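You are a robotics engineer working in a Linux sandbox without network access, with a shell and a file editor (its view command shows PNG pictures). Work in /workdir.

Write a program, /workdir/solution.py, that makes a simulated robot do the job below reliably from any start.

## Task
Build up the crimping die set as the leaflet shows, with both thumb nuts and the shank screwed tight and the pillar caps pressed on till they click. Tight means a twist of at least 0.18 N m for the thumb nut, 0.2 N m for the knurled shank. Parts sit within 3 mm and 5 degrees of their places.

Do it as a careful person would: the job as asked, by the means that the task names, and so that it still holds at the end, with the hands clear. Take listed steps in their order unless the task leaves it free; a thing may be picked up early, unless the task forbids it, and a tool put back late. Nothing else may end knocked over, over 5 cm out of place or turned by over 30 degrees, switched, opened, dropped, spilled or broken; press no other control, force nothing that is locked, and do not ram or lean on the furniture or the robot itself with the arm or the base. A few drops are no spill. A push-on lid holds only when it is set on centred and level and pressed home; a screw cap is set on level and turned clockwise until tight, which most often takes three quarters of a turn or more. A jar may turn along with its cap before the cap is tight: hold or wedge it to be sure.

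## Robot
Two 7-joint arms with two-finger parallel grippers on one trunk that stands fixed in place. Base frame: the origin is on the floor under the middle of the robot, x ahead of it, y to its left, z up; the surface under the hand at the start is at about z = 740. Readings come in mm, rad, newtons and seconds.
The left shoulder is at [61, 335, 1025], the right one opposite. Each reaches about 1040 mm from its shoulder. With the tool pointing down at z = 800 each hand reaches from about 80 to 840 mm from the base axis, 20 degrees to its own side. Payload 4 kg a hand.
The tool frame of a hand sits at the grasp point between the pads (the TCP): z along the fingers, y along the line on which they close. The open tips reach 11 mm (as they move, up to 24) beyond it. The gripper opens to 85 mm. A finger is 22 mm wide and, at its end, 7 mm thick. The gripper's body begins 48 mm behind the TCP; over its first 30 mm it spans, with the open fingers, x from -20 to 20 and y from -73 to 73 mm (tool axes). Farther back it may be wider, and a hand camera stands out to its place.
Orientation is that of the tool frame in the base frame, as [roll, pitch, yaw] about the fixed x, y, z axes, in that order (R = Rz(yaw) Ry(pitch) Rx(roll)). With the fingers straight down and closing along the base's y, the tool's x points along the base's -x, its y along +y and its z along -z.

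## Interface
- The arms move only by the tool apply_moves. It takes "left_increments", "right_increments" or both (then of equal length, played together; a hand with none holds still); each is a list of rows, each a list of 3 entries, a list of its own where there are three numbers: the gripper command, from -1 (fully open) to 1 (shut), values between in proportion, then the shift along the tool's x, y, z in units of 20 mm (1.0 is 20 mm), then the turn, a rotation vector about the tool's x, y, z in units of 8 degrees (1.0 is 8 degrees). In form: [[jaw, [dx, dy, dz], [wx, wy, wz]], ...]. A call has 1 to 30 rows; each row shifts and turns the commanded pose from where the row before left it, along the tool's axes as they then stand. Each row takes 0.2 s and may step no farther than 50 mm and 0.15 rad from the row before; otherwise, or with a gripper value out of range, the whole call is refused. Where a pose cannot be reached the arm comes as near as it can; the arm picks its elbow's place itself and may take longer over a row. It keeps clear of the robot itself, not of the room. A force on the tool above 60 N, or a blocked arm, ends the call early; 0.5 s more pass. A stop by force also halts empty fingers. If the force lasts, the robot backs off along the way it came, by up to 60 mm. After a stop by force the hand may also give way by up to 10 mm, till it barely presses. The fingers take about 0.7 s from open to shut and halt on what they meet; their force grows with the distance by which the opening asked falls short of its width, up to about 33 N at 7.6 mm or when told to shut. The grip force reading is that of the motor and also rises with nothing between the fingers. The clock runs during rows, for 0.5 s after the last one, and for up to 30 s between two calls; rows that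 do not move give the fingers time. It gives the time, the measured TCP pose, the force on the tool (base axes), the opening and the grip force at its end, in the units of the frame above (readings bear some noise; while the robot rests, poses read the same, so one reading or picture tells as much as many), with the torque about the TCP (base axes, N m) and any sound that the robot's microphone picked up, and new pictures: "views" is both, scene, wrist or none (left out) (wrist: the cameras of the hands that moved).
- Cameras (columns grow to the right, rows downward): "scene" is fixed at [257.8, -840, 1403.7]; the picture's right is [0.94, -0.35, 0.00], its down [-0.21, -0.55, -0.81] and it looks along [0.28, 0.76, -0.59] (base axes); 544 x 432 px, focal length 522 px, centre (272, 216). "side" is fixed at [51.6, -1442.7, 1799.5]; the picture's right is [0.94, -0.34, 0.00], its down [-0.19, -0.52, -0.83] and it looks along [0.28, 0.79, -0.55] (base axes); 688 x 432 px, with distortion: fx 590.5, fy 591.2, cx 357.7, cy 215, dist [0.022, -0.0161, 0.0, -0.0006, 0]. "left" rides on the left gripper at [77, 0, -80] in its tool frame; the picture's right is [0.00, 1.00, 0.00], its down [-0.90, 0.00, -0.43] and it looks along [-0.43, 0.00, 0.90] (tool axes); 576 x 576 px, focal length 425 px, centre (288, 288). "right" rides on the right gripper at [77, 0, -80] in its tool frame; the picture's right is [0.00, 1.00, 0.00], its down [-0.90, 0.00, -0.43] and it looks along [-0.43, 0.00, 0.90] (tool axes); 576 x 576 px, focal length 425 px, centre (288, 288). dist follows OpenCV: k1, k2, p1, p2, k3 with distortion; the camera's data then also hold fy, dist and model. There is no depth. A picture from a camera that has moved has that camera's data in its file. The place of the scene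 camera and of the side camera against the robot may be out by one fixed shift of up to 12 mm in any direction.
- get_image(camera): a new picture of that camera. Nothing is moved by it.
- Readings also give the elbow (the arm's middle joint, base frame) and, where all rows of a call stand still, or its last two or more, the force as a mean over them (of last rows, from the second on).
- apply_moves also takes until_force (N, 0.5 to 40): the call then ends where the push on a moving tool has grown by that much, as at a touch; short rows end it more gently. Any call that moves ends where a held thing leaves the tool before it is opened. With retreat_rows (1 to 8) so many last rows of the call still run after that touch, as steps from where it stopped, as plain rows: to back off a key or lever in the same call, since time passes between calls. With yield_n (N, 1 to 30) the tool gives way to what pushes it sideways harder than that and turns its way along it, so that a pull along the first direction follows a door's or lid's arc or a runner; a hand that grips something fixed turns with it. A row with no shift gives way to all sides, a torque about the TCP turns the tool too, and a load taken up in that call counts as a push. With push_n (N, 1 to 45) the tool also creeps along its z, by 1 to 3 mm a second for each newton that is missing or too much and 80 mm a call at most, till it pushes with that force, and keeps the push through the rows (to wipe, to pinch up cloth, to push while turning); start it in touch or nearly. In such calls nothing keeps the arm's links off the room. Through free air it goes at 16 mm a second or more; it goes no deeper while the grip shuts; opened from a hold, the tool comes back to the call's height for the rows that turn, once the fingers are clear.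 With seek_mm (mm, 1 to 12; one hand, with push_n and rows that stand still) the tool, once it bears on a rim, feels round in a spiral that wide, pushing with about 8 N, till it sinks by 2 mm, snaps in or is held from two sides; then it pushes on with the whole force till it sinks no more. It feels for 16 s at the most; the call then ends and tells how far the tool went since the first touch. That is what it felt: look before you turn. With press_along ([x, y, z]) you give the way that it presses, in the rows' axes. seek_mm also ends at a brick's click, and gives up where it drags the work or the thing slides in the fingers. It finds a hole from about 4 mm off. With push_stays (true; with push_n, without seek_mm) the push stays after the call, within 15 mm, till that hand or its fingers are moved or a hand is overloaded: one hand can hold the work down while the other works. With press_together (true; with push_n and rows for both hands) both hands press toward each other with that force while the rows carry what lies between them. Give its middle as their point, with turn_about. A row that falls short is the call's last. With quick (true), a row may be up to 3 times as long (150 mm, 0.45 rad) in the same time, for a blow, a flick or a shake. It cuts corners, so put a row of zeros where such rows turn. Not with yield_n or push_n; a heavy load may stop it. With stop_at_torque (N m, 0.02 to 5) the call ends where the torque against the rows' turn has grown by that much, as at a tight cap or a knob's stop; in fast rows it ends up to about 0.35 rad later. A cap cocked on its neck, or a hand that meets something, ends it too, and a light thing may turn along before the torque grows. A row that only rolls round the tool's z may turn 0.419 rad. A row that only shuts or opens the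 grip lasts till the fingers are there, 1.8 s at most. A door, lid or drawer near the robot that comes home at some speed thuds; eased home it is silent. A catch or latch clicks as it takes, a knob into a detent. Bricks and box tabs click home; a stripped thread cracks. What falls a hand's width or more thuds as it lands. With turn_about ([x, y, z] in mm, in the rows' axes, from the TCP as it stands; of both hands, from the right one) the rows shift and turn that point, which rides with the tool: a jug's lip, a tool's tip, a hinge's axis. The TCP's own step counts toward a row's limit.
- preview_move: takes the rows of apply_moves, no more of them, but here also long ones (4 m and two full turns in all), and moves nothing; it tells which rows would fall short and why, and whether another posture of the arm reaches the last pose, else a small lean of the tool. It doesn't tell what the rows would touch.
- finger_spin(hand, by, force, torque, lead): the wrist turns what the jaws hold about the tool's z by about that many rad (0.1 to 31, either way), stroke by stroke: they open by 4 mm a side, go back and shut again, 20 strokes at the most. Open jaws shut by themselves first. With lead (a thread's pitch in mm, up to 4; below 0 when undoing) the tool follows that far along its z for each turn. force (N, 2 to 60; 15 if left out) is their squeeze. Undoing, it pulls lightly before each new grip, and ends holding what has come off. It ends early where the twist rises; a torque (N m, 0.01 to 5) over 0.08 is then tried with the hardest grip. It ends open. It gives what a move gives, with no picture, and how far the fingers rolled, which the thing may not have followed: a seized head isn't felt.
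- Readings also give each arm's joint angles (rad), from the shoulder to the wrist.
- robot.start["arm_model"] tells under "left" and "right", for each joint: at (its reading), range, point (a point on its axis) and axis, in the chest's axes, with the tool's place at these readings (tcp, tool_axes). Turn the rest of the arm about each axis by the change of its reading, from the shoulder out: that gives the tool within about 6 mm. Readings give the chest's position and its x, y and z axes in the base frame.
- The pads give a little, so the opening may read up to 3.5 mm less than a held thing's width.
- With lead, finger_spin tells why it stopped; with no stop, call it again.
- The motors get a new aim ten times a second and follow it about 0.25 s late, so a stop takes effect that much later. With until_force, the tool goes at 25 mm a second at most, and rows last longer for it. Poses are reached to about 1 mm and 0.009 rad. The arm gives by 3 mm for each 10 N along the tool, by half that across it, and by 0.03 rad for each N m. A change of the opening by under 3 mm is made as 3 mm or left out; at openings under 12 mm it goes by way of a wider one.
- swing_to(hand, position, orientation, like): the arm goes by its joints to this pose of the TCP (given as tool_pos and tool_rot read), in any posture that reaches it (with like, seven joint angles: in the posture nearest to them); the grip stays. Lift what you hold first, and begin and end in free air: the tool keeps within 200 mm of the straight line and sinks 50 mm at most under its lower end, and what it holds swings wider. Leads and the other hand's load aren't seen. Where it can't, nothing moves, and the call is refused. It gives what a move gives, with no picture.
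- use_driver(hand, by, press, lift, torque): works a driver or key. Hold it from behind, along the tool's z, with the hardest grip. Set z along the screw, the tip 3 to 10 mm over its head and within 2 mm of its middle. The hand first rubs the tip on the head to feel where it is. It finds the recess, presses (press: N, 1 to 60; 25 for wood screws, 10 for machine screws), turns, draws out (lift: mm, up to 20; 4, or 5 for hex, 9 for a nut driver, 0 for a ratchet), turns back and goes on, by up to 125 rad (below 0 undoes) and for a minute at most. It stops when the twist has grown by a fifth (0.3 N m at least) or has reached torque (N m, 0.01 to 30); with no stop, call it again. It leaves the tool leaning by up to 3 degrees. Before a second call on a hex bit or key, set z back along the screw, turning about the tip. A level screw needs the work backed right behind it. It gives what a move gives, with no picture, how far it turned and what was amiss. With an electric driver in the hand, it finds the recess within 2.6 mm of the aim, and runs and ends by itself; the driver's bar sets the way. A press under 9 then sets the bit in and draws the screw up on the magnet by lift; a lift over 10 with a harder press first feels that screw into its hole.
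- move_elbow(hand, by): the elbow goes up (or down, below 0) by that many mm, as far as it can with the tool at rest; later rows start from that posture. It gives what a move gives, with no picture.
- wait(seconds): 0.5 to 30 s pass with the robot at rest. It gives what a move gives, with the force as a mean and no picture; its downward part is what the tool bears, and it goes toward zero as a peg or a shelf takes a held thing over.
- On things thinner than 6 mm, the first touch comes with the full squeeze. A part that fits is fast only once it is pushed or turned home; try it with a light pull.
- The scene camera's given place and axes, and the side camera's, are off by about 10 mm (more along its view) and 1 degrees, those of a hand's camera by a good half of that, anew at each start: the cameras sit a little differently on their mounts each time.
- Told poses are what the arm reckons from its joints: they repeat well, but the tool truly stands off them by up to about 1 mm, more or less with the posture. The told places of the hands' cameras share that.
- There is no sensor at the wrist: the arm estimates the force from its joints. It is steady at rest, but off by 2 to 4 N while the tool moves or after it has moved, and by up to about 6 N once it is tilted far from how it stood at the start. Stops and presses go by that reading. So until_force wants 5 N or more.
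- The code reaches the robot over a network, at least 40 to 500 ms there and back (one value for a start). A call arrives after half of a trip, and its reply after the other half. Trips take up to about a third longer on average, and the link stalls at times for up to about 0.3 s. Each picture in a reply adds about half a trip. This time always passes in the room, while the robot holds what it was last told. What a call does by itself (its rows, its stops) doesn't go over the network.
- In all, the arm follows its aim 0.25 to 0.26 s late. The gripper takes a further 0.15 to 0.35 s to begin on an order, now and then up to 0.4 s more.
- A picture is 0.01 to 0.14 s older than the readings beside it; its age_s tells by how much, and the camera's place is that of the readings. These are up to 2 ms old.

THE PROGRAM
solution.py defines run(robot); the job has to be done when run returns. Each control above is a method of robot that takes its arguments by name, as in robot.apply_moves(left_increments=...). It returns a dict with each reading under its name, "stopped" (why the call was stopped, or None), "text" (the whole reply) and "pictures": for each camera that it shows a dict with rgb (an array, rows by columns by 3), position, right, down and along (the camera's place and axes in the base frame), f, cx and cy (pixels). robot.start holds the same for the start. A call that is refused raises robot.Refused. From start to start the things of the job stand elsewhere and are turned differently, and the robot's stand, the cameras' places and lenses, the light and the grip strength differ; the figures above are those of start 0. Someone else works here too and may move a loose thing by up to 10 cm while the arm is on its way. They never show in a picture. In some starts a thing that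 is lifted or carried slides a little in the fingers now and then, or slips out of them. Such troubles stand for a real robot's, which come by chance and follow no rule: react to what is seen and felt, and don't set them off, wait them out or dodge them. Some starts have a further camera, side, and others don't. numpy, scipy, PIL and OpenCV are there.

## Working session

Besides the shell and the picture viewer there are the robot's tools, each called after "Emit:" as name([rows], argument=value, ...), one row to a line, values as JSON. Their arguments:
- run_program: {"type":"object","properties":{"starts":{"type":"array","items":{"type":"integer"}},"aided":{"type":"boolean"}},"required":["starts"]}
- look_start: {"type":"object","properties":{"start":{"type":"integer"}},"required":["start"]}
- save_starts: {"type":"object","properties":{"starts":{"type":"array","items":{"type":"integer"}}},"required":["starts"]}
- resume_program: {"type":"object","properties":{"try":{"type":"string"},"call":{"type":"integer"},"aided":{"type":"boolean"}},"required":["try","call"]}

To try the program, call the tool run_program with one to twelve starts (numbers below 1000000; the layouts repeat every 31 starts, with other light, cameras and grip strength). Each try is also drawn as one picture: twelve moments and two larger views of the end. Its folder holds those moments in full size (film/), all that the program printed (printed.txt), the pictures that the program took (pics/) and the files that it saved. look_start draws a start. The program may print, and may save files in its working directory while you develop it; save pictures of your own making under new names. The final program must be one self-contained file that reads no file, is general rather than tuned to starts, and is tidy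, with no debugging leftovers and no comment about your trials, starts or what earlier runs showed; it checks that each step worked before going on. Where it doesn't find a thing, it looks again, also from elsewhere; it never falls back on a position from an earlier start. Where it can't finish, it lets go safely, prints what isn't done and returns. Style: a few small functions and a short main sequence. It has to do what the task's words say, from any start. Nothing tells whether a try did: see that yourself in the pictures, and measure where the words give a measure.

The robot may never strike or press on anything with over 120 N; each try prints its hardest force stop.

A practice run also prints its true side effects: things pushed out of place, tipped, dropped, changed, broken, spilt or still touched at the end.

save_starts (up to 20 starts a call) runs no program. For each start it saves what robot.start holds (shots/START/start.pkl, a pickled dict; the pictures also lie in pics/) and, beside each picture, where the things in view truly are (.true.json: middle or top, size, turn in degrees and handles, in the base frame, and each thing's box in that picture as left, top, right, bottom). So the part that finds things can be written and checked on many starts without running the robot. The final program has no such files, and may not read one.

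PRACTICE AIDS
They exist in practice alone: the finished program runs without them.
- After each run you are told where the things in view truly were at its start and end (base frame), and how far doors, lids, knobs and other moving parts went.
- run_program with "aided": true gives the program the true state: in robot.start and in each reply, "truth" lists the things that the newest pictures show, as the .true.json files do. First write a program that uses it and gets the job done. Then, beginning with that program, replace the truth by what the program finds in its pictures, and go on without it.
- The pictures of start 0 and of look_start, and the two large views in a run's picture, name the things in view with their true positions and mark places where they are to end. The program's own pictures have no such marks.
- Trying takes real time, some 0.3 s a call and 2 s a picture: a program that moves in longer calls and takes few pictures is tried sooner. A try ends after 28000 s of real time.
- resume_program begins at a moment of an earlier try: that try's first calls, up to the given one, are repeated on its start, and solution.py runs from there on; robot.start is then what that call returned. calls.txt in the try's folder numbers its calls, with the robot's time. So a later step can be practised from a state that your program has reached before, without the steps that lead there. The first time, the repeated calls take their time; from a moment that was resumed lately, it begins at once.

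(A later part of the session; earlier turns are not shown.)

Emit:
run_program(starts=[112,113,114,115,116,117,118,119,120,121,122,123])

```text
start 112: the program ran to its end; ended at 1767 s after 1040 calls; force stops 0; side effects: none; picture: runs/039_start112/film.png
truly, at the start (base frame, mm): brass strip guide middle [603.0, 368.0, 745.0], turned 65.0 degrees; punch plate middle [534.0, -327.0, 763.0], turned 33.0 degrees; backing plate middle [478.0, -159.0, 745.0], turned 15.0 degrees; grooved anvil middle [714.0, -125.0, 751.0], turned -174.0 degrees; blue die spring middle [722.0, -7.0, 762.0], turned 118.0 degrees; curling punch middle [668.0, -295.0, 763.0], turned 145.0 degrees; grooved anvil middle [627.0, 122.0, 751.0], turned 43.0 degrees; blue die spring middle [897.0, 129.0, 762.0], turned 65.0 degrees; curling punch middle [674.0, -259.0, 763.0], turned 95.0 degrees; thumb nut middle [463.0, -47.0, 747.0], turned 143.0 degrees; red pillar cap middle [729.0, -539.0, 749.0], turned 3.0 degrees; thumb nut middle [751.0, 77.0, 747.0], turned 19.0 degrees; red pillar cap middle [527.0, -101.0, 749.0], turned 31.0 degrees; knurled shank middle [409.0, 315.0, 756.0], turned 147.0 degrees
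truly, at the end (base frame, mm): brass strip guide middle [585.0, -99.0, 765.0], turned -90.0 degrees; punch plate middle [635.0, -99.0, 828.0], turned 90.0 degrees; backing plate middle [634.0, -99.0, 834.0], turned 90.0 degrees; grooved anvil middle [636.0, -77.0, 763.0], turned 90.0 degrees; blue die spring middle [635.0, -29.0, 782.0], turned 118.0 degrees; curling punch middle [634.0, -122.0, 806.0], turned 70.0 degrees; grooved anvil middle [635.0, -121.0, 763.0], turned 90.0 degrees; blue die spring middle [635.0, -170.0, 782.0], turned 34.0 degrees; curling punch middle [635.0, -77.0, 806.0], turned 155.0 degrees; thumb nut middle [585.0, -60.0, 777.0], turned 127.0 degrees; red pillar cap middle [635.0, -170.0, 832.0], turned 107.0 degrees; thumb nut middle [585.0, -140.0, 777.0], turned -54.0 degrees; red pillar cap middle [635.0, -30.0, 832.0], turned 89.0 degrees; knurled shank middle [635.0, -99.0, 855.0], turned 2.0 degrees
The thumb nut is tight at 0.59 N m.
The thumb nut is tight at 0.48 N m.
The knurled shank is tight at 0.49 N m.
The die set is built.

start 113: the program ran to its end; ended at 1824 s after 1004 calls; force stops 0; side effects: none; picture: runs/039_start113/film.png
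truly, at the start (base frame, mm): brass strip guide middle [658.0, 252.0, 745.0], turned -128.0 degrees; punch plate middle [439.0, -218.0, 763.0], turned -14.0 degrees; backing plate middle [748.0, -107.0, 745.0], turned 151.0 degrees; grooved anvil middle [632.0, 169.0, 751.0], turned 78.0 degrees; blue die spring middle [580.0, 149.0, 762.0], turned -108.0 degrees; curling punch middle [498.0, 24.0, 763.0], turned -2.0 degrees; grooved anvil middle [542.0, 82.0, 751.0], turned -152.0 degrees; blue die spring middle [724.0, 14.0, 762.0], turned 162.0 degrees; curling punch middle [653.0, -341.0, 763.0], turned 75.0 degrees; thumb nut middle [582.0, 427.0, 747.0], turned -39.0 degrees; red pillar cap middle [778.0, -231.0, 749.0], turned -53.0 degrees; thumb nut middle [637.0, 111.0, 747.0], turned -74.0 degrees; red pillar cap middle [741.0, -358.0, 749.0], turned -167.0 degrees; knurled shank middle [745.0, 326.0, 756.0], turned 86.0 degrees
truly, at the end (base frame, mm): brass strip guide middle [585.0, -50.0, 765.0], turned 90.0 degrees; punch plate middle [635.0, -50.0, 828.0], turned 90.0 degrees; backing plate middle [636.0, -50.0, 834.0], turned -90.0 degrees; grooved anvil middle [635.0, -72.0, 763.0], turned -90.0 degrees; blue die spring middle [635.0, 20.0, 782.0], turned -124.0 degrees; curling punch middle [635.0, -72.0, 806.0], turned -122.0 degrees; grooved anvil middle [635.0, -28.0, 763.0], turned 90.0 degrees; blue die spring middle [635.0, -121.0, 782.0], turned 148.0 degrees; curling punch middle [635.0, -28.0, 806.0], turned 180.0 degrees; thumb nut middle [585.0, -10.0, 777.0], turned -89.0 degrees; red pillar cap middle [635.0, -120.0, 832.0], turned 21.0 degrees; thumb nut middle [585.0, -90.0, 777.0], turned -121.0 degrees; red pillar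 cap middle [635.0, 20.0, 832.0], turned -76.0 degrees; knurled shank middle [635.0, -50.0, 855.0], turned 17.0 degrees
The thumb nut is tight at 0.52 N m.
The thumb nut is tight at 0.50 N m.
The knurled shank is tight at 0.46 N m.
The die set is built.

start 114: the program ran to its end; ended at 1556 s after 1015 calls; force stops 0; side effects: none; picture: runs/039_start114/film.png
truly, at the start (base frame, mm): brass strip guide middle [741.0, 157.0, 745.0], turned -172.0 degrees; punch plate middle [496.0, -147.0, 763.0], turned -170.0 degrees; backing plate middle [452.0, 68.0, 745.0], turned 135.0 degrees; grooved anvil middle [686.0, 337.0, 751.0], turned 104.0 degrees; blue die spring middle [529.0, 164.0, 762.0], turned 94.0 degrees; curling punch middle [771.0, -35.0, 763.0], turned -91.0 degrees; grooved anvil middle [624.0, -107.0, 751.0], turned -11.0 degrees; blue die spring middle [516.0, 431.0, 762.0], turned -58.0 degrees; curling punch middle [883.0, -211.0, 763.0], turned -171.0 degrees; thumb nut middle [491.0, 211.0, 747.0], turned -72.0 degrees; red pillar cap middle [494.0, -296.0, 749.0], turned 88.0 degrees; thumb nut middle [394.0, 268.0, 747.0], turned 120.0 degrees; red pillar cap middle [671.0, -379.0, 749.0], turned -40.0 degrees; knurled shank middle [554.0, 245.0, 756.0], turned 148.0 degrees
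truly, at the end (base frame, mm): brass strip guide middle [586.0, 50.0, 765.0], turned 90.0 degrees; punch plate middle [635.0, 50.0, 828.0], turned 90.0 degrees; backing plate middle [634.0, 50.0, 834.0], turned 90.0 degrees; grooved anvil middle [636.0, 71.0, 763.0], turned 90.0 degrees; blue die spring middle [636.0, -20.0, 782.0], turned 81.0 degrees; curling punch middle [635.0, 73.0, 806.0], turned -32.0 degrees; grooved anvil middle [635.0, 28.0, 763.0], turned 91.0 degrees; blue die spring middle [636.0, 120.0, 782.0], turned -83.0 degrees; curling punch middle [634.0, 29.0, 806.0], turned -111.0 degrees; thumb nut middle [585.0, 90.0, 777.0], turned -86.0 degrees; red pillar cap middle [635.0, -20.0, 832.0], turned 178.0 degrees; thumb nut middle [585.0, 10.0, 777.0], turned 82.0 degrees; red pillar cap middle [635.0, 120.0, 832.0], turned 34.0 degrees; knurled shank middle [635.0, 50.0, 855.0], turned 105.0 degrees
The thumb nut is tight at 0.43 N m.
The thumb nut is tight at 0.39 N m.
The knurled shank is tight at 0.41 N m.
The die set is built.

start 115: the program ran to its end; ended at 1995 s after 1197 calls; force stops 0; side effects: none; picture: runs/039_start115/film.png
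truly, at the start (base frame, mm): brass strip guide middle [427.0, -28.0, 745.0], turned 55.0 degrees; punch plate middle [670.0, -469.0, 763.0], turned -15.0 degrees; backing plate middle [742.0, -87.0, 745.0], turned 43.0 degrees; grooved anvil middle [626.0, 96.0, 751.0], turned 46.0 degrees; blue die spring middle [537.0, 86.0, 762.0], turned 46.0 degrees; curling punch middle [484.0, -185.0, 763.0], turned -17.0 degrees; grooved anvil middle [715.0, 32.0, 751.0], turned -21.0 degrees; blue die spring middle [516.0, -64.0, 762.0], turned -151.0 degrees; curling punch middle [599.0, -377.0, 763.0], turned 51.0 degrees; thumb nut middle [481.0, 133.0, 747.0], turned 144.0 degrees; red pillar cap middle [492.0, -341.0, 749.0], turned -46.0 degrees; thumb nut middle [515.0, 330.0, 747.0], turned -135.0 degrees; red pillar cap middle [667.0, -378.0, 749.0], turned 170.0 degrees; knurled shank middle [403.0, 351.0, 756.0], turned 167.0 degrees
truly, at the end (base frame, mm): brass strip guide middle [586.0, -49.0, 765.0], turned 90.0 degrees; punch plate middle [635.0, -50.0, 828.0], turned 90.0 degrees; backing plate middle [634.0, -50.0, 834.0], turned 90.0 degrees; grooved anvil middle [635.0, -28.0, 763.0], turned -90.0 degrees; blue die spring middle [636.0, 20.0, 782.0], turned 37.0 degrees; curling punch middle [635.0, -28.0, 806.0], turned 71.0 degrees; grooved anvil middle [636.0, -71.0, 763.0], turned -90.0 degrees; blue die spring middle [635.0, -121.0, 782.0], turned -167.0 degrees; curling punch middle [634.0, -72.0, 806.0], turned -23.0 degrees; thumb nut middle [585.0, -90.0, 777.0], turned 114.0 degrees; red pillar cap middle [635.0, 20.0, 832.0], turned 43.0 degrees; thumb nut middle [585.0, -10.0, 777.0], turned -174.0 degrees; red pillar cap middle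 [635.0, -120.0, 832.0], turned -100.0 degrees; knurled shank middle [635.0, -50.0, 855.0], turned 93.0 degrees
a part slipped out of the left hand; looking again
the grooved anvil is not where it was expected; looking again
The thumb nut is tight at 0.45 N m.
The thumb nut is tight at 0.44 N m.
The knurled shank is tight at 0.44 N m.
The die set is built.

start 116: the program ran to its end; ended at 1745 s after 1111 calls; force stops 0; side effects: none; picture: runs/039_start116/film.png
truly, at the start (base frame, mm): brass strip guide middle [778.0, -2.0, 745.0], turned -84.0 degrees; punch plate middle [725.0, -527.0, 763.0], turned -30.0 degrees; backing plate middle [586.0, -265.0, 745.0], turned -45.0 degrees; grooved anvil middle [653.0, 163.0, 751.0], turned -156.0 degrees; blue die spring middle [754.0, -208.0, 762.0], turned -8.0 degrees; curling punch middle [588.0, -446.0, 763.0], turned 46.0 degrees; grooved anvil middle [481.0, 110.0, 751.0], turned -44.0 degrees; blue die spring middle [628.0, 354.0, 762.0], turned 147.0 degrees; curling punch middle [677.0, -308.0, 763.0], turned -37.0 degrees; thumb nut middle [525.0, -16.0, 747.0], turned -174.0 degrees; red pillar cap middle [722.0, -275.0, 749.0], turned 76.0 degrees; thumb nut middle [747.0, 161.0, 747.0], turned 177.0 degrees; red pillar cap middle [482.0, -93.0, 749.0], turned -173.0 degrees; knurled shank middle [620.0, 250.0, 756.0], turned 60.0 degrees
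truly, at the end (base frame, mm): brass strip guide middle [636.0, -100.0, 765.0], turned -90.0 degrees; punch plate middle [685.0, -101.0, 828.0], turned 90.0 degrees; backing plate middle [684.0, -101.0, 834.0], turned 90.0 degrees; grooved anvil middle [685.0, -122.0, 763.0], turned -90.0 degrees; blue die spring middle [686.0, -30.0, 782.0], turned 7.0 degrees; curling punch middle [684.0, -123.0, 806.0], turned -15.0 degrees; grooved anvil middle [686.0, -78.0, 763.0], turned -90.0 degrees; blue die spring middle [685.0, -171.0, 782.0], turned 130.0 degrees; curling punch middle [685.0, -79.0, 806.0], turned 67.0 degrees; thumb nut middle [635.0, -60.0, 777.0], turned 174.0 degrees; red pillar cap middle [685.0, -170.0, 832.0], turned 165.0 degrees; thumb nut middle [635.0, -140.0, 777.0], turned 123.0 degrees; red pillar cap middle [685.0, -30.0, 832.0], turned -113.0 degrees; knurled shank middle [685.0, -101.0, 855.0], turned 14.0 degrees
The thumb nut is tight at 0.42 N m.
The thumb nut is tight at 0.42 N m.
the punch plate is not where it was expected; looking again
The knurled shank is tight at 0.47 N m.
The die set is built.

start 117: the program ran to its end; ended at 1574 s after 1015 calls; force stops 0; side effects: none; picture: runs/039_start117/film.png
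truly, at the start (base frame, mm): brass strip guide middle [455.0, 214.0, 745.0], turned 31.0 degrees; punch plate middle [521.0, -29.0, 763.0], turned 90.0 degrees; backing plate middle [465.0, -248.0, 745.0], turned -38.0 degrees; grooved anvil middle [664.0, 120.0, 751.0], turned 80.0 degrees; blue die spring middle [752.0, 72.0, 762.0], turned -107.0 degrees; curling punch middle [654.0, -361.0, 763.0], turned 9.0 degrees; grooved anvil middle [863.0, 169.0, 751.0], turned 160.0 degrees; blue die spring middle [677.0, 53.0, 762.0], turned -47.0 degrees; curling punch middle [767.0, -133.0, 763.0], turned 152.0 degrees; thumb nut middle [450.0, 115.0, 747.0], turned 112.0 degrees; red pillar cap middle [667.0, -314.0, 749.0], turned 56.0 degrees; thumb nut middle [594.0, 397.0, 747.0], turned 107.0 degrees; red pillar cap middle [520.0, -356.0, 749.0], turned 58.0 degrees; knurled shank middle [690.0, 219.0, 756.0], turned -23.0 degrees
truly, at the end (base frame, mm): brass strip guide middle [585.0, -100.0, 765.0], turned 90.0 degrees; punch plate middle [635.0, -99.0, 828.0], turned 90.0 degrees; backing plate middle [634.0, -99.0, 834.0], turned 90.0 degrees; grooved anvil middle [635.0, -78.0, 763.0], turned 90.0 degrees; blue die spring middle [635.0, -170.0, 782.0], turned -137.0 degrees; curling punch middle [635.0, -77.0, 806.0], turned 114.0 degrees; grooved anvil middle [635.0, -121.0, 763.0], turned 90.0 degrees; blue die spring middle [636.0, -30.0, 782.0], turned -53.0 degrees; curling punch middle [634.0, -122.0, 806.0], turned 47.0 degrees; thumb nut middle [585.0, -60.0, 777.0], turned 83.0 degrees; red pillar cap middle [635.0, -30.0, 832.0], turned 146.0 degrees; thumb nut middle [585.0, -140.0, 777.0], turned 40.0 degrees; red pillar cap middle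 [635.0, -170.0, 832.0], turned 148.0 degrees; knurled shank middle [635.0, -99.0, 855.0], turned -71.0 degrees
The thumb nut is tight at 0.55 N m.
The thumb nut is tight at 0.42 N m.
The knurled shank is tight at 0.40 N m.
The die set is built.

start 118: the program ran to its end; ended at 1963 s after 1136 calls; force stops 0; side effects: none; picture: runs/039_start118/film.png
truly, at the start (base frame, mm): brass strip guide middle [707.0, 121.0, 745.0], turned -94.0 degrees; punch plate middle [490.0, -25.0, 763.0], turned -68.0 degrees; backing plate middle [601.0, -82.0, 745.0], turned -107.0 degrees; grooved anvil middle [760.0, 192.0, 751.0], turned -15.0 degrees; blue die spring middle [646.0, 454.0, 762.0], turned 37.0 degrees; curling punch middle [748.0, -102.0, 763.0], turned 52.0 degrees; grooved anvil middle [513.0, 136.0, 751.0], turned 120.0 degrees; blue die spring middle [571.0, 310.0, 762.0], turned -35.0 degrees; curling punch middle [620.0, -196.0, 763.0], turned 148.0 degrees; thumb nut middle [491.0, 407.0, 747.0], turned -143.0 degrees; red pillar cap middle [526.0, -156.0, 749.0], turned -81.0 degrees; thumb nut middle [472.0, 204.0, 747.0], turned 76.0 degrees; red pillar cap middle [830.0, -230.0, 749.0], turned 123.0 degrees; knurled shank middle [514.0, 537.0, 756.0], turned -107.0 degrees
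truly, at the end (base frame, mm): brass strip guide middle [586.0, 150.0, 765.0], turned -90.0 degrees; punch plate middle [635.0, 151.0, 828.0], turned -90.0 degrees; backing plate middle [636.0, 151.0, 834.0], turned -90.0 degrees; grooved anvil middle [635.0, 128.0, 763.0], turned 88.0 degrees; blue die spring middle [635.0, 80.0, 782.0], turned -8.0 degrees; curling punch middle [635.0, 128.0, 806.0], turned 112.0 degrees; grooved anvil middle [635.0, 172.0, 763.0], turned 90.0 degrees; blue die spring middle [636.0, 220.0, 782.0], turned -50.0 degrees; curling punch middle [635.0, 173.0, 806.0], turned -77.0 degrees; thumb nut middle [585.0, 110.0, 777.0], turned 153.0 degrees; red pillar cap middle [635.0, 220.0, 832.0], turned -126.0 degrees; thumb nut middle [585.0, 190.0, 777.0], turned 69.0 degrees; red pillar cap middle [635.0, 80.0, 832.0], turned -147.0 degrees; knurled shank middle [635.0, 151.0, 855.0], turned 152.0 degrees
the grooved anvil is not where it was expected; looking again
The thumb nut is tight at 0.29 N m.
The thumb nut is tight at 0.36 N m.
a part slipped out of the left hand; looking again
The knurled shank is tight at 0.37 N m.
The die set is built.

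start 119: the program ran to its end; ended at 1958 s after 1036 calls; force stops 0; side effects: none; picture: runs/039_start119/film.png
truly, at the start (base frame, mm): brass strip guide middle [416.0, 483.0, 745.0], turned 158.0 degrees; punch plate middle [426.0, -144.0, 763.0], turned -20.0 degrees; backing plate middle [804.0, -54.0, 745.0], turned -58.0 degrees; grooved anvil middle [772.0, 155.0, 751.0], turned 142.0 degrees; blue die spring middle [518.0, 362.0, 762.0], turned -98.0 degrees; curling punch middle [487.0, 9.0, 763.0], turned 37.0 degrees; grooved anvil middle [521.0, 148.0, 751.0], turned 41.0 degrees; blue die spring middle [648.0, 268.0, 762.0], turned -136.0 degrees; curling punch middle [765.0, -255.0, 763.0], turned 69.0 degrees; thumb nut middle [733.0, 277.0, 747.0], turned -76.0 degrees; red pillar cap middle [567.0, -58.0, 749.0], turned -114.0 degrees; thumb nut middle [810.0, 341.0, 747.0], turned 169.0 degrees; red pillar cap middle [707.0, -94.0, 749.0], turned -58.0 degrees; knurled shank middle [539.0, 237.0, 756.0], turned 78.0 degrees
truly, at the end (base frame, mm): brass strip guide middle [636.0, 50.0, 765.0], turned 90.0 degrees; punch plate middle [685.0, 50.0, 828.0], turned -90.0 degrees; backing plate middle [684.0, 50.0, 834.0], turned 90.0 degrees; grooved anvil middle [685.0, 28.0, 763.0], turned -90.0 degrees; blue die spring middle [685.0, 120.0, 782.0], turned -113.0 degrees; curling punch middle [685.0, 72.0, 806.0], turned 171.0 degrees; grooved anvil middle [685.0, 72.0, 763.0], turned -90.0 degrees; blue die spring middle [685.0, -20.0, 782.0], turned -165.0 degrees; curling punch middle [685.0, 28.0, 806.0], turned 143.0 degrees; thumb nut middle [635.0, 90.0, 777.0], turned -100.0 degrees; red pillar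 cap middle [685.0, 120.0, 832.0], turned -174.0 degrees; thumb nut middle [635.0, 10.0, 777.0], turned 105.0 degrees; red pillar cap middle [685.0, -20.0, 832.0], turned -43.0 degrees; knurled shank middle [685.0, 50.0, 855.0], turned 24.0 degrees
The thumb nut is tight at 0.51 N m.
The thumb nut is tight at 0.53 N m.
The knurled shank is tight at 0.45 N m.
The die set is built.

start 120: the program ran to its end; ended at 1880 s after 1096 calls; force stops 0; side effects: none; picture: runs/039_start120/film.png
truly, at the start (base frame, mm): brass strip guide middle [668.0, 281.0, 745.0], turned -154.0 degrees; punch plate middle [542.0, -239.0, 763.0], turned 104.0 degrees; backing plate middle [491.0, -76.0, 745.0], turned 92.0 degrees; grooved anvil middle [822.0, 343.0, 751.0], turned -57.0 degrees; blue die spring middle [733.0, -155.0, 762.0], turned -161.0 degrees; curling punch middle [766.0, -212.0, 763.0], turned -121.0 degrees; grooved anvil middle [695.0, 90.0, 751.0], turned -129.0 degrees; blue die spring middle [411.0, 49.0, 762.0], turned 112.0 degrees; curling punch middle [549.0, -365.0, 763.0], turned 108.0 degrees; thumb nut middle [557.0, 119.0, 747.0], turned 169.0 degrees; red pillar cap middle [838.0, -453.0, 749.0], turned 90.0 degrees; thumb nut middle [713.0, 399.0, 747.0], turned -118.0 degrees; red pillar cap middle [618.0, -213.0, 749.0], turned -37.0 degrees; knurled shank middle [507.0, 263.0, 756.0], turned 67.0 degrees
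truly, at the end (base frame, mm): brass strip guide middle [586.0, -50.0, 765.0], turned 90.0 degrees; punch plate middle [635.0, -49.0, 828.0], turned -90.0 degrees; backing plate middle [634.0, -49.0, 834.0], turned 90.0 degrees; grooved anvil middle [635.0, -72.0, 763.0], turned -90.0 degrees; blue die spring middle [636.0, -120.0, 782.0], turned -161.0 degrees; curling punch middle [634.0, -72.0, 806.0], turned 134.0 degrees; grooved anvil middle [635.0, -28.0, 763.0], turned 90.0 degrees; blue die spring middle [635.0, 19.0, 782.0], turned 127.0 degrees; curling punch middle [635.0, -27.0, 806.0], turned -147.0 degrees; thumb nut middle [585.0, -10.0, 777.0], turned 131.0 degrees; red pillar cap middle [635.0, -120.0, 832.0], turned 15.0 degrees; thumb nut middle [585.0, -90.0, 777.0], turned 170.0 degrees; red pillar cap middle [635.0, 20.0, 832.0], turned 23.0 degrees; knurled shank middle [635.0, -49.0, 855.0], turned 11.0 degrees
the left hand met something; looking again
The thumb nut is tight at 0.56 N m.
The thumb nut is tight at 0.56 N m.
The knurled shank is tight at 0.49 N m.
The die set is built.

start 121: the program ran to its end; ended at 2885 s after 1419 calls; force stops 0; side effects: none; picture: runs/039_start121/film.png
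truly, at the start (base frame, mm): brass strip guide middle [759.0, 134.0, 745.0], turned 92.0 degrees; punch plate middle [445.0, 21.0, 763.0], turned -32.0 degrees; backing plate middle [603.0, -218.0, 745.0], turned 25.0 degrees; grooved anvil middle [553.0, 355.0, 751.0], turned 118.0 degrees; blue die spring middle [788.0, 318.0, 762.0], turned -111.0 degrees; curling punch middle [499.0, -219.0, 763.0], turned 69.0 degrees; grooved anvil middle [709.0, -147.0, 751.0], turned -52.0 degrees; blue die spring middle [750.0, 274.0, 762.0], turned 180.0 degrees; curling punch middle [727.0, -78.0, 763.0], turned 63.0 degrees; thumb nut middle [579.0, 309.0, 747.0], turned -87.0 degrees; red pillar cap middle [793.0, -126.0, 749.0], turned -71.0 degrees; thumb nut middle [795.0, 27.0, 747.0], turned -120.0 degrees; red pillar cap middle [675.0, -389.0, 749.0], turned 74.0 degrees; knurled shank middle [727.0, 373.0, 756.0], turned 55.0 degrees
truly, at the end (base frame, mm): brass strip guide middle [636.0, 0.0, 765.0], turned 90.0 degrees; punch plate middle [685.0, 0.0, 828.0], turned -90.0 degrees; backing plate middle [684.0, 0.0, 834.0], turned 90.0 degrees; grooved anvil middle [686.0, 22.0, 763.0], turned 90.0 degrees; blue die spring middle [686.0, -70.0, 782.0], turned -142.0 degrees; curling punch middle [686.0, 22.0, 806.0], turned -128.0 degrees; grooved anvil middle [685.0, -21.0, 763.0], turned 89.0 degrees; blue die spring middle [686.0, 70.0, 782.0], turned 144.0 degrees; curling punch middle [685.0, -23.0, 806.0], turned -15.0 degrees; thumb nut middle [635.0, 40.0, 777.0], turned -127.0 degrees; red pillar cap middle [685.0, -70.0, 832.0], turned 109.0 degrees; thumb nut middle [635.0, -40.0, 777.0], turned 121.0 degrees; red pillar cap middle [685.0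, 70.0, 832.0], turned 50.0 degrees; knurled shank middle [685.0, 0.0, 855.0], turned -19.0 degrees
the grooved anvil is not where it was expected; looking again
The thumb nut is tight at 0.58 N m.
The thumb nut is tight at 0.61 N m.
The knurled shank is tight at 0.58 N m.
a part slipped out of the right hand; looking again
a part slipped out of the right hand; looking again
The die set is built.

start 122: the program ran to its end; ended at 2186 s after 1223 calls; force stops 0; side effects: none; picture: runs/039_start122/film.png
truly, at the start (base frame, mm): brass strip guide middle [438.0, -85.0, 745.0], turned 172.0 degrees; punch plate middle [478.0, -548.0, 763.0], turned 90.0 degrees; backing plate middle [721.0, -158.0, 745.0], turned 62.0 degrees; grooved anvil middle [480.0, -26.0, 751.0], turned 14.0 degrees; blue die spring middle [711.0, -13.0, 762.0], turned 39.0 degrees; curling punch middle [594.0, -410.0, 763.0], turned 123.0 degrees; grooved anvil middle [721.0, 239.0, 751.0], turned 146.0 degrees; blue die spring middle [471.0, 174.0, 762.0], turned -98.0 degrees; curling punch middle [738.0, -248.0, 763.0], turned -42.0 degrees; thumb nut middle [816.0, 61.0, 747.0], turned 169.0 degrees; red pillar cap middle [535.0, -360.0, 749.0], turned -79.0 degrees; thumb nut middle [583.0, 170.0, 747.0], turned -30.0 degrees; red pillar cap middle [448.0, -252.0, 749.0], turned 42.0 degrees; knurled shank middle [716.0, 130.0, 756.0], turned -120.0 degrees
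truly, at the end (base frame, mm): brass strip guide middle [585.0, -150.0, 765.0], turned -89.0 degrees; punch plate middle [635.0, -150.0, 828.0], turned -90.0 degrees; backing plate middle [634.0, -150.0, 834.0], turned 90.0 degrees; grooved anvil middle [635.0, -128.0, 763.0], turned -89.0 degrees; blue die spring middle [636.0, -221.0, 782.0], turned 29.0 degrees; curling punch middle [635.0, -129.0, 806.0], turned -117.0 degrees; grooved anvil middle [635.0, -172.0, 763.0], turned 90.0 degrees; blue die spring middle [636.0, -80.0, 782.0], turned -114.0 degrees; curling punch middle [635.0, -173.0, 806.0], turned -106.0 degrees; thumb nut middle [585.0, -190.0, 777.0], turned 102.0 degrees; red pillar cap middle [635.0, -80.0, 832.0], turned 14.0 degrees; thumb nut middle [585.0, -110.0, 777.0], turned -53.0 degrees; red pillar cap middle [635.0, -220.0, 832.0], turned 116.0 degrees; knurled shank middle [635.0, -150.0, 855.0], turned 170.0 degrees
the grooved anvil is not where it was expected; looking again
The thumb nut is tight at 0.67 N m.
The thumb nut is tight at 0.67 N m.
a part slipped out of the right hand; looking again
The knurled shank is tight at 0.63 N m.
The die set is built.

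start 123: the program ran to its end; ended at 1916 s after 1035 calls; force stops 0; side effects: none; picture: runs/039_start123/film.png
truly, at the start (base frame, mm): brass strip guide middle [497.0, 204.0, 745.0], turned -97.0 degrees; punch plate middle [412.0, -100.0, 763.0], turned 166.0 degrees; backing plate middle [587.0, -178.0, 745.0], turned 76.0 degrees; grooved anvil middle [618.0, 362.0, 751.0], turned 94.0 degrees; blue die spring middle [772.0, 125.0, 762.0], turned 70.0 degrees; curling punch middle [671.0, 12.0, 763.0], turned -37.0 degrees; grooved anvil middle [660.0, 447.0, 751.0], turned -108.0 degrees; blue die spring middle [493.0, 90.0, 762.0], turned -147.0 degrees; curling punch middle [818.0, -294.0, 763.0], turned 25.0 degrees; thumb nut middle [388.0, 285.0, 747.0], turned -135.0 degrees; red pillar cap middle [631.0, -268.0, 749.0], turned 132.0 degrees; thumb nut middle [754.0, 330.0, 747.0], turned 43.0 degrees; red pillar cap middle [764.0, -9.0, 749.0], turned 44.0 degrees; knurled shank middle [746.0, 216.0, 756.0], turned 33.0 degrees
truly, at the end (base frame, mm): brass strip guide middle [585.0, 50.0, 765.0], turned -90.0 degrees; punch plate middle [635.0, 49.0, 828.0], turned 90.0 degrees; backing plate middle [634.0, 50.0, 834.0], turned 90.0 degrees; grooved anvil middle [635.0, 28.0, 763.0], turned -90.0 degrees; blue die spring middle [635.0, -21.0, 782.0], turned 55.0 degrees; curling punch middle [635.0, 71.0, 806.0], turned 67.0 degrees; grooved anvil middle [636.0, 71.0, 763.0], turned 90.0 degrees; blue die spring middle [635.0, 120.0, 782.0], turned -128.0 degrees; curling punch middle [634.0, 27.0, 806.0], turned 117.0 degrees; thumb nut middle [585.0, 90.0, 777.0], turned -145.0 degrees; red pillar cap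 middle [635.0, 120.0, 832.0], turned -154.0 degrees; thumb nut middle [585.0, 10.0, 777.0], turned -20.0 degrees; red pillar cap middle [635.0, -20.0, 832.0], turned 102.0 degrees; knurled shank middle [635.0, 49.0, 855.0], turned -20.0 degrees
The thumb nut is tight at 0.50 N m.
The thumb nut is tight at 0.54 N m.
The knurled shank is tight at 0.51 N m.
The die set is built.
```

Emit:
run_program(starts=[124,125,126,127,128,129,130])

```text
start 124: the program ran to its end; ended at 1641 s after 1011 calls; force stops 0; side effects: none; picture: runs/040_start124/film.png
truly, at the start (base frame, mm): brass strip guide middle [682.0, 213.0, 745.0], turned 34.0 degrees; punch plate middle [349.0, -336.0, 763.0], turned -85.0 degrees; backing plate middle [601.0, -258.0, 745.0], turned 33.0 degrees; grooved anvil middle [462.0, -83.0, 751.0], turned -41.0 degrees; blue die spring middle [393.0, 166.0, 762.0], turned 107.0 degrees; curling punch middle [741.0, -21.0, 763.0], turned 37.0 degrees; grooved anvil middle [488.0, 109.0, 751.0], turned -89.0 degrees; blue die spring middle [664.0, 133.0, 762.0], turned 46.0 degrees; curling punch middle [508.0, -233.0, 763.0], turned 78.0 degrees; thumb nut middle [526.0, 46.0, 747.0], turned -179.0 degrees; red pillar cap middle [733.0, -424.0, 749.0], turned 164.0 degrees; thumb nut middle [599.0, 87.0, 747.0], turned 149.0 degrees; red pillar cap middle [666.0, -496.0, 749.0], turned 20.0 degrees; knurled shank middle [745.0, 41.0, 756.0], turned -154.0 degrees
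truly, at the end (base frame, mm): brass strip guide middle [585.0, -100.0, 765.0], turned -90.0 degrees; punch plate middle [635.0, -100.0, 828.0], turned 90.0 degrees; backing plate middle [634.0, -100.0, 834.0], turned 90.0 degrees; grooved anvil middle [635.0, -122.0, 763.0], turned 90.0 degrees; blue die spring middle [636.0, -30.0, 782.0], turned 77.0 degrees; curling punch middle [635.0, -123.0, 806.0], turned -83.0 degrees; grooved anvil middle [635.0, -78.0, 763.0], turned 90.0 degrees; blue die spring middle [636.0, -170.0, 782.0], turned 16.0 degrees; curling punch middle [635.0, -77.0, 806.0], turned 167.0 degrees; thumb nut middle [585.0, -60.0, 777.0], turned 156.0 degrees; red pillar cap middle [635.0, -170.0, 832.0], turned -91.0 degrees; thumb nut middle [585.0, -140.0, 777.0], turned 96.0 degrees; red pillar cap middle [635.0, -30.0, 832.0], turned 125.0 degrees; knurled shank middle [635.0, -100.0, 855.0], turned 179.0 degrees
The thumb nut is tight at 0.49 N m.
The thumb nut is tight at 0.46 N m.
The knurled shank is tight at 0.39 N m.
The die set is built.

start 125: the program ran to its end; ended at 1753 s after 1065 calls; force stops 0; side effects: none; picture: runs/040_start125/film.png
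truly, at the start (base frame, mm): brass strip guide middle [621.0, 277.0, 745.0], turned 130.0 degrees; punch plate middle [667.0, -435.0, 763.0], turned 74.0 degrees; backing plate middle [564.0, -222.0, 745.0], turned 60.0 degrees; grooved anvil middle [708.0, 10.0, 751.0], turned -153.0 degrees; blue die spring middle [480.0, 207.0, 762.0], turned 70.0 degrees; curling punch middle [756.0, -283.0, 763.0], turned -155.0 degrees; grooved anvil middle [543.0, 387.0, 751.0], turned 174.0 degrees; blue die spring middle [777.0, 116.0, 762.0], turned -104.0 degrees; curling punch middle [534.0, -78.0, 763.0], turned -148.0 degrees; thumb nut middle [487.0, -15.0, 747.0], turned -16.0 degrees; red pillar cap middle [459.0, -71.0, 749.0], turned -148.0 degrees; thumb nut middle [688.0, 451.0, 747.0], turned 167.0 degrees; red pillar cap middle [569.0, -334.0, 749.0], turned 80.0 degrees; knurled shank middle [724.0, 120.0, 756.0], turned -118.0 degrees
truly, at the end (base frame, mm): brass strip guide middle [585.0, 50.0, 765.0], turned 90.0 degrees; punch plate middle [635.0, 51.0, 828.0], turned 90.0 degrees; backing plate middle [634.0, 51.0, 834.0], turned 90.0 degrees; grooved anvil middle [635.0, 29.0, 763.0], turned -90.0 degrees; blue die spring middle [635.0, 121.0, 782.0], turned 69.0 degrees; curling punch middle [634.0, 29.0, 806.0], turned 129.0 degrees; grooved anvil middle [636.0, 72.0, 763.0], turned 90.0 degrees; blue die spring middle [635.0, -19.0, 782.0], turned -120.0 degrees; curling punch middle [635.0, 72.0, 806.0], turned 2.0 degrees; thumb nut middle [585.0, 10.0, 777.0], turned -24.0 degrees; red pillar cap middle [635.0, 120.0, 832.0], turned 166.0 degrees; thumb nut middle [585.0, 90.0, 777.0], turned 140.0 degrees; red pillar cap middle [635.0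, -20.0, 832.0], turned 170.0 degrees; knurled shank middle [635.0, 51.0, 855.0], turned -155.0 degrees
The thumb nut is tight at 0.29 N m.
The thumb nut is tight at 0.47 N m.
a part slipped out of the right hand; looking again
The knurled shank is tight at 0.35 N m.
The die set is built.

start 126: the program ran to its end; ended at 1739 s after 1018 calls; force stops 0; side effects: none; picture: runs/040_start126/film.png
truly, at the start (base frame, mm): brass strip guide middle [869.0, 274.0, 745.0], turned -10.0 degrees; punch plate middle [733.0, -26.0, 763.0], turned -113.0 degrees; backing plate middle [560.0, -161.0, 745.0], turned 129.0 degrees; grooved anvil middle [520.0, 31.0, 751.0], turned 30.0 degrees; blue die spring middle [759.0, 177.0, 762.0], turned -36.0 degrees; curling punch middle [448.0, -248.0, 763.0], turned -62.0 degrees; grooved anvil middle [441.0, -155.0, 751.0], turned 107.0 degrees; blue die spring middle [534.0, 246.0, 762.0], turned 39.0 degrees; curling punch middle [402.0, -295.0, 763.0], turned 77.0 degrees; thumb nut middle [463.0, 96.0, 747.0], turned 110.0 degrees; red pillar cap middle [667.0, -287.0, 749.0], turned 60.0 degrees; thumb nut middle [672.0, 210.0, 747.0], turned -69.0 degrees; red pillar cap middle [571.0, -323.0, 749.0], turned -7.0 degrees; knurled shank middle [645.0, 262.0, 756.0], turned -77.0 degrees
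truly, at the end (base frame, mm): brass strip guide middle [586.0, -1.0, 765.0], turned -90.0 degrees; punch plate middle [635.0, 0.0, 828.0], turned -90.0 degrees; backing plate middle [636.0, 1.0, 834.0], turned -90.0 degrees; grooved anvil middle [635.0, -21.0, 763.0], turned 90.0 degrees; blue die spring middle [636.0, -70.0, 782.0], turned -52.0 degrees; curling punch middle [636.0, 22.0, 806.0], turned 28.0 degrees; grooved anvil middle [635.0, 22.0, 763.0], turned 89.0 degrees; blue die spring middle [636.0, 70.0, 782.0], turned 24.0 degrees; curling punch middle [635.0, -22.0, 806.0], turned 2.0 degrees; thumb nut middle [585.0, 40.0, 777.0], turned 86.0 degrees; red pillar cap middle [635.0, -70.0, 832.0], turned 150.0 degrees; thumb nut middle [585.0, -40.0, 777.0], turned -107.0 degrees; red pillar cap middle [635.0, 70.0, 832.0], turned 83.0 degrees; knurled shank middle [635.0, 0.0, 855.0], turned -138.0 degrees
The thumb nut is tight at 0.44 N m.
The thumb nut is tight at 0.42 N m.
The knurled shank is tight at 0.42 N m.
The die set is built.

start 127: the program ran to its end; ended at 2148 s after 1080 calls; force stops 0; side effects: none; picture: runs/040_start127/film.png
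truly, at the start (base frame, mm): brass strip guide middle [529.0, 15.0, 745.0], turned 97.0 degrees; punch plate middle [403.0, 159.0, 763.0], turned 106.0 degrees; backing plate middle [588.0, -149.0, 745.0], turned -11.0 degrees; grooved anvil middle [554.0, 302.0, 751.0], turned -145.0 degrees; blue die spring middle [520.0, 106.0, 762.0], turned -109.0 degrees; curling punch middle [752.0, -155.0, 763.0], turned 40.0 degrees; grooved anvil middle [831.0, 410.0, 751.0], turned 75.0 degrees; blue die spring middle [708.0, 218.0, 762.0], turned -170.0 degrees; curling punch middle [673.0, 156.0, 763.0], turned -156.0 degrees; thumb nut middle [551.0, 244.0, 747.0], turned -60.0 degrees; red pillar cap middle [594.0, -72.0, 749.0], turned 45.0 degrees; thumb nut middle [730.0, 391.0, 747.0], turned -48.0 degrees; red pillar cap middle [432.0, -53.0, 749.0], turned 134.0 degrees; knurled shank middle [616.0, 253.0, 756.0], turned -150.0 degrees
truly, at the end (base frame, mm): brass strip guide middle [585.0, 100.0, 765.0], turned 90.0 degrees; punch plate middle [635.0, 99.0, 828.0], turned 90.0 degrees; backing plate middle [636.0, 99.0, 834.0], turned -90.0 degrees; grooved anvil middle [635.0, 122.0, 763.0], turned 90.0 degrees; blue die spring middle [635.0, 170.0, 782.0], turned -93.0 degrees; curling punch middle [635.0, 77.0, 806.0], turned -50.0 degrees; grooved anvil middle [635.0, 78.0, 763.0], turned 90.0 degrees; blue die spring middle [634.0, 29.0, 782.0], turned 174.0 degrees; curling punch middle [636.0, 122.0, 806.0], turned -51.0 degrees; thumb nut middle [585.0, 140.0, 777.0], turned -89.0 degrees; red pillar cap middle [635.0, 30.0, 832.0], turned 0.0 degrees; thumb nut middle [585.0, 60.0, 777.0], turned -128.0 degrees; red pillar cap middle [635.0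, 170.0, 832.0], turned 89.0 degrees; knurled shank middle [635.0, 99.0, 855.0], turned -168.0 degrees
The thumb nut is tight at 0.57 N m.
The thumb nut is tight at 0.63 N m.
the punch plate is not where it was expected; looking again
The knurled shank is tight at 0.63 N m.
The die set is built.

start 128: the program ran to its end; ended at 1678 s after 1065 calls; force stops 0; side effects: none; picture: runs/040_start128/film.png
truly, at the start (base frame, mm): brass strip guide middle [412.0, 235.0, 745.0], turned -18.0 degrees; punch plate middle [742.0, -34.0, 763.0], turned -65.0 degrees; backing plate middle [786.0, -282.0, 745.0], turned 37.0 degrees; grooved anvil middle [553.0, 214.0, 751.0], turned -79.0 degrees; blue die spring middle [513.0, 271.0, 762.0], turned -7.0 degrees; curling punch middle [561.0, -89.0, 763.0], turned 178.0 degrees; grooved anvil middle [713.0, 325.0, 751.0], turned 102.0 degrees; blue die spring middle [524.0, 323.0, 762.0], turned 32.0 degrees; curling punch middle [612.0, -124.0, 763.0], turned -111.0 degrees; thumb nut middle [720.0, 107.0, 747.0], turned 24.0 degrees; red pillar cap middle [462.0, -61.0, 749.0], turned -103.0 degrees; thumb nut middle [731.0, 380.0, 747.0], turned 19.0 degrees; red pillar cap middle [672.0, -314.0, 749.0], turned 48.0 degrees; knurled shank middle [428.0, 92.0, 756.0], turned 87.0 degrees
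truly, at the end (base frame, mm): brass strip guide middle [585.0, 49.0, 765.0], turned -90.0 degrees; punch plate middle [635.0, 50.0, 828.0], turned -90.0 degrees; backing plate middle [634.0, 50.0, 834.0], turned 90.0 degrees; grooved anvil middle [635.0, 72.0, 763.0], turned -90.0 degrees; blue die spring middle [635.0, -21.0, 782.0], turned -21.0 degrees; curling punch middle [635.0, 72.0, 806.0], turned -33.0 degrees; grooved anvil middle [635.0, 28.0, 763.0], turned -90.0 degrees; blue die spring middle [635.0, 120.0, 782.0], turned -13.0 degrees; curling punch middle [635.0, 28.0, 806.0], turned 159.0 degrees; thumb nut middle [585.0, 10.0, 777.0], turned -30.0 degrees; red pillar cap middle [635.0, 120.0, 832.0], turned -149.0 degrees; thumb nut middle [585.0, 90.0, 777.0], turned -17.0 degrees; red pillar cap middle [635.0, -20.0, 833.0], turned 138.0 degrees; knurled shank middle [635.0, 50.0, 855.0], turned 40.0 degrees
The thumb nut is tight at 0.63 N m.
The thumb nut is tight at 0.58 N m.
The knurled shank is tight at 0.60 N m.
The die set is built.

start 129: the program ran to its end; ended at 1663 s after 1000 calls; force stops 0; side effects: none; picture: runs/040_start129/film.png
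truly, at the start (base frame, mm): brass strip guide middle [727.0, 136.0, 745.0], turned -26.0 degrees; punch plate middle [504.0, -254.0, 763.0], turned 60.0 degrees; backing plate middle [540.0, -404.0, 745.0], turned -2.0 degrees; grooved anvil middle [478.0, -127.0, 751.0], turned -50.0 degrees; blue die spring middle [489.0, -72.0, 762.0], turned -65.0 degrees; curling punch middle [736.0, 17.0, 763.0], turned -75.0 degrees; grooved anvil middle [627.0, 199.0, 751.0], turned -94.0 degrees; blue die spring middle [438.0, 21.0, 762.0], turned -164.0 degrees; curling punch middle [527.0, -123.0, 763.0], turned 79.0 degrees; thumb nut middle [772.0, 333.0, 747.0], turned 52.0 degrees; red pillar cap middle [632.0, -344.0, 749.0], turned -42.0 degrees; thumb nut middle [637.0, 265.0, 747.0], turned 43.0 degrees; red pillar cap middle [703.0, -451.0, 749.0], turned -173.0 degrees; knurled shank middle [703.0, 263.0, 756.0], turned -106.0 degrees
truly, at the end (base frame, mm): brass strip guide middle [586.0, -50.0, 765.0], turned -90.0 degrees; punch plate middle [635.0, -50.0, 828.0], turned 90.0 degrees; backing plate middle [634.0, -50.0, 834.0], turned 90.0 degrees; grooved anvil middle [635.0, -28.0, 763.0], turned -90.0 degrees; blue die spring middle [635.0, 20.0, 782.0], turned -51.0 degrees; curling punch middle [635.0, -72.0, 806.0], turned -135.0 degrees; grooved anvil middle [635.0, -72.0, 763.0], turned 90.0 degrees; blue die spring middle [636.0, -119.0, 782.0], turned 173.0 degrees; curling punch middle [636.0, -28.0, 806.0], turned 153.0 degrees; thumb nut middle [585.0, -90.0, 777.0], turned -19.0 degrees; red pillar cap middle [635.0, 20.0, 832.0], turned 59.0 degrees; thumb nut middle [585.0, -10.0, 777.0], turned 13.0 degrees; red pillar cap middle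 [635.0, -120.0, 833.0], turned -69.0 degrees; knurled shank middle [635.0, -50.0, 855.0], turned -170.0 degrees
The thumb nut is tight at 0.47 N m.
The thumb nut is tight at 0.39 N m.
The knurled shank is tight at 0.41 N m.
The die set is built.

start 130: the program ran to its end; ended at 2652 s after 1552 calls; force stops 0; side effects: none; picture: runs/040_start130/film.png
truly, at the start (base frame, mm): brass strip guide middle [709.0, 317.0, 745.0], turned -4.0 degrees; punch plate middle [383.0, -258.0, 763.0], turned -163.0 degrees; backing plate middle [696.0, -433.0, 745.0], turned -151.0 degrees; grooved anvil middle [652.0, 218.0, 751.0], turned 167.0 degrees; blue die spring middle [741.0, 41.0, 762.0], turned -178.0 degrees; curling punch middle [476.0, -116.0, 763.0], turned -64.0 degrees; grooved anvil middle [676.0, 391.0, 751.0], turned 119.0 degrees; blue die spring middle [342.0, 373.0, 762.0], turned 78.0 degrees; curling punch middle [526.0, -372.0, 763.0], turned 117.0 degrees; thumb nut middle [449.0, 241.0, 747.0], turned -67.0 degrees; red pillar cap middle [520.0, 29.0, 749.0], turned 129.0 degrees; thumb nut middle [540.0, 196.0, 747.0], turned -124.0 degrees; red pillar cap middle [712.0, -41.0, 749.0], turned 40.0 degrees; knurled shank middle [407.0, 183.0, 756.0], turned -120.0 degrees
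truly, at the end (base frame, mm): brass strip guide middle [585.0, -1.0, 765.0], turned -90.0 degrees; punch plate middle [635.0, 0.0, 828.0], turned 90.0 degrees; backing plate middle [636.0, 0.0, 834.0], turned -90.0 degrees; grooved anvil middle [635.0, 22.0, 763.0], turned 91.0 degrees; blue die spring middle [635.0, -70.0, 782.0], turned 172.0 degrees; curling punch middle [635.0, 22.0, 806.0], turned 86.0 degrees; grooved anvil middle [636.0, -22.0, 763.0], turned -90.0 degrees; blue die spring middle [636.0, 70.0, 782.0], turned 39.0 degrees; curling punch middle [635.0, -23.0, 806.0], turned 43.0 degrees; thumb nut middle [585.0, -40.0, 777.0], turned -110.0 degrees; red pillar cap middle [635.0, -70.0, 832.0], turned -139.0 degrees; thumb nut middle [585.0, 40.0, 777.0], turned -141.0 degrees; red pillar cap middle [635.0, 70.0, 832.0], turned 116.0 degrees; knurled shank middle [635.0, 0.0, 855.0], turned -64.0 degrees
a part slipped out of the left hand; looking again
The thumb nut is tight at 0.39 N m.
The thumb nut is tight at 0.55 N m.
a part slipped out of the left hand; looking again
a part slipped out of the left hand; looking again
a part slipped out of the right hand; looking again
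a part slipped out of the right hand; looking again
the knurled shank is not where it was expected; looking again
The knurled shank is tight at 0.38 N m.
The die set is built.
```

```bash
cd /workdir; grep -n -i "click" solution.py; head -3 runs/040_start128/calls.txt; for s in 128 129 127; do echo == $s; grep -n -i -c "click" runs/040_start$s/calls.txt; grep -n -i "click" runs/040_start$s/calls.txt | cut -c1-250; done; tail -40 runs/040_start128/calls.txt | cut -c1-200
```

```text
1470:    """Presses a cap with the shut finger tips, harder and harder, until it clicks."""
1471:    def clicked():
1472:        return any(sound in arm.sounds for arm in bench.arms for sound in ("snap", "click"))
1487:        if not clicked():
1489:    if not clicked():
1492:    if not clicked():
1493:        raise Setback(f"the {goal.kind.name} did not click")
1 2.8 s swing_to
2 8.0 s swing_to
3 11.1 s apply_moves
== 128
0
== 129
0
== 127
0
1026 1627.3 s apply_moves
1027 1627.3 s get_image
1028 1631.0 s apply_moves
1029 1632.2 s swing_to
1030 1632.4 s preview_move
1031 1633.7 s apply_moves
1032 1638.1 s apply_moves
1033 1638.8 s apply_moves
1034 1638.9 s get_image
1035 1639.9 s apply_moves
1036 1640.9 s apply_moves
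1037 1643.2 s apply_moves
1038 1644.4 s apply_moves
1039 1645.1 s apply_moves
1040 1645.2 s get_image
1041 1650.4 s apply_moves
1042 1651.2 s apply_moves
1043 1651.2 s get_image
1044 1652.3 s apply_moves
1045 1653.0 s apply_moves
1046 1653.1 s get_image
1047 1654.2 s apply_moves
1048 1656.1 s apply_moves
1049 1656.9 s apply_moves
1050 1656.9 s get_image
1051 1658.6 s apply_moves
1052 1659.5 s apply_moves
1053 1663.9 s apply_moves
1054 1664.6 s apply_moves
1055 1664.7 s get_image
1056 1665.9 s apply_moves
1057 1666.9 s apply_moves
1058 1669.3 s apply_moves
1059 1670.0 s apply_moves
1060 1671.4 s apply_moves
1061 1672.4 s apply_moves
1062 1673.1 s apply_moves
1063 1673.2 s get_image
1064 1677.4 s apply_moves
1065 1678.3 s swing_to
```

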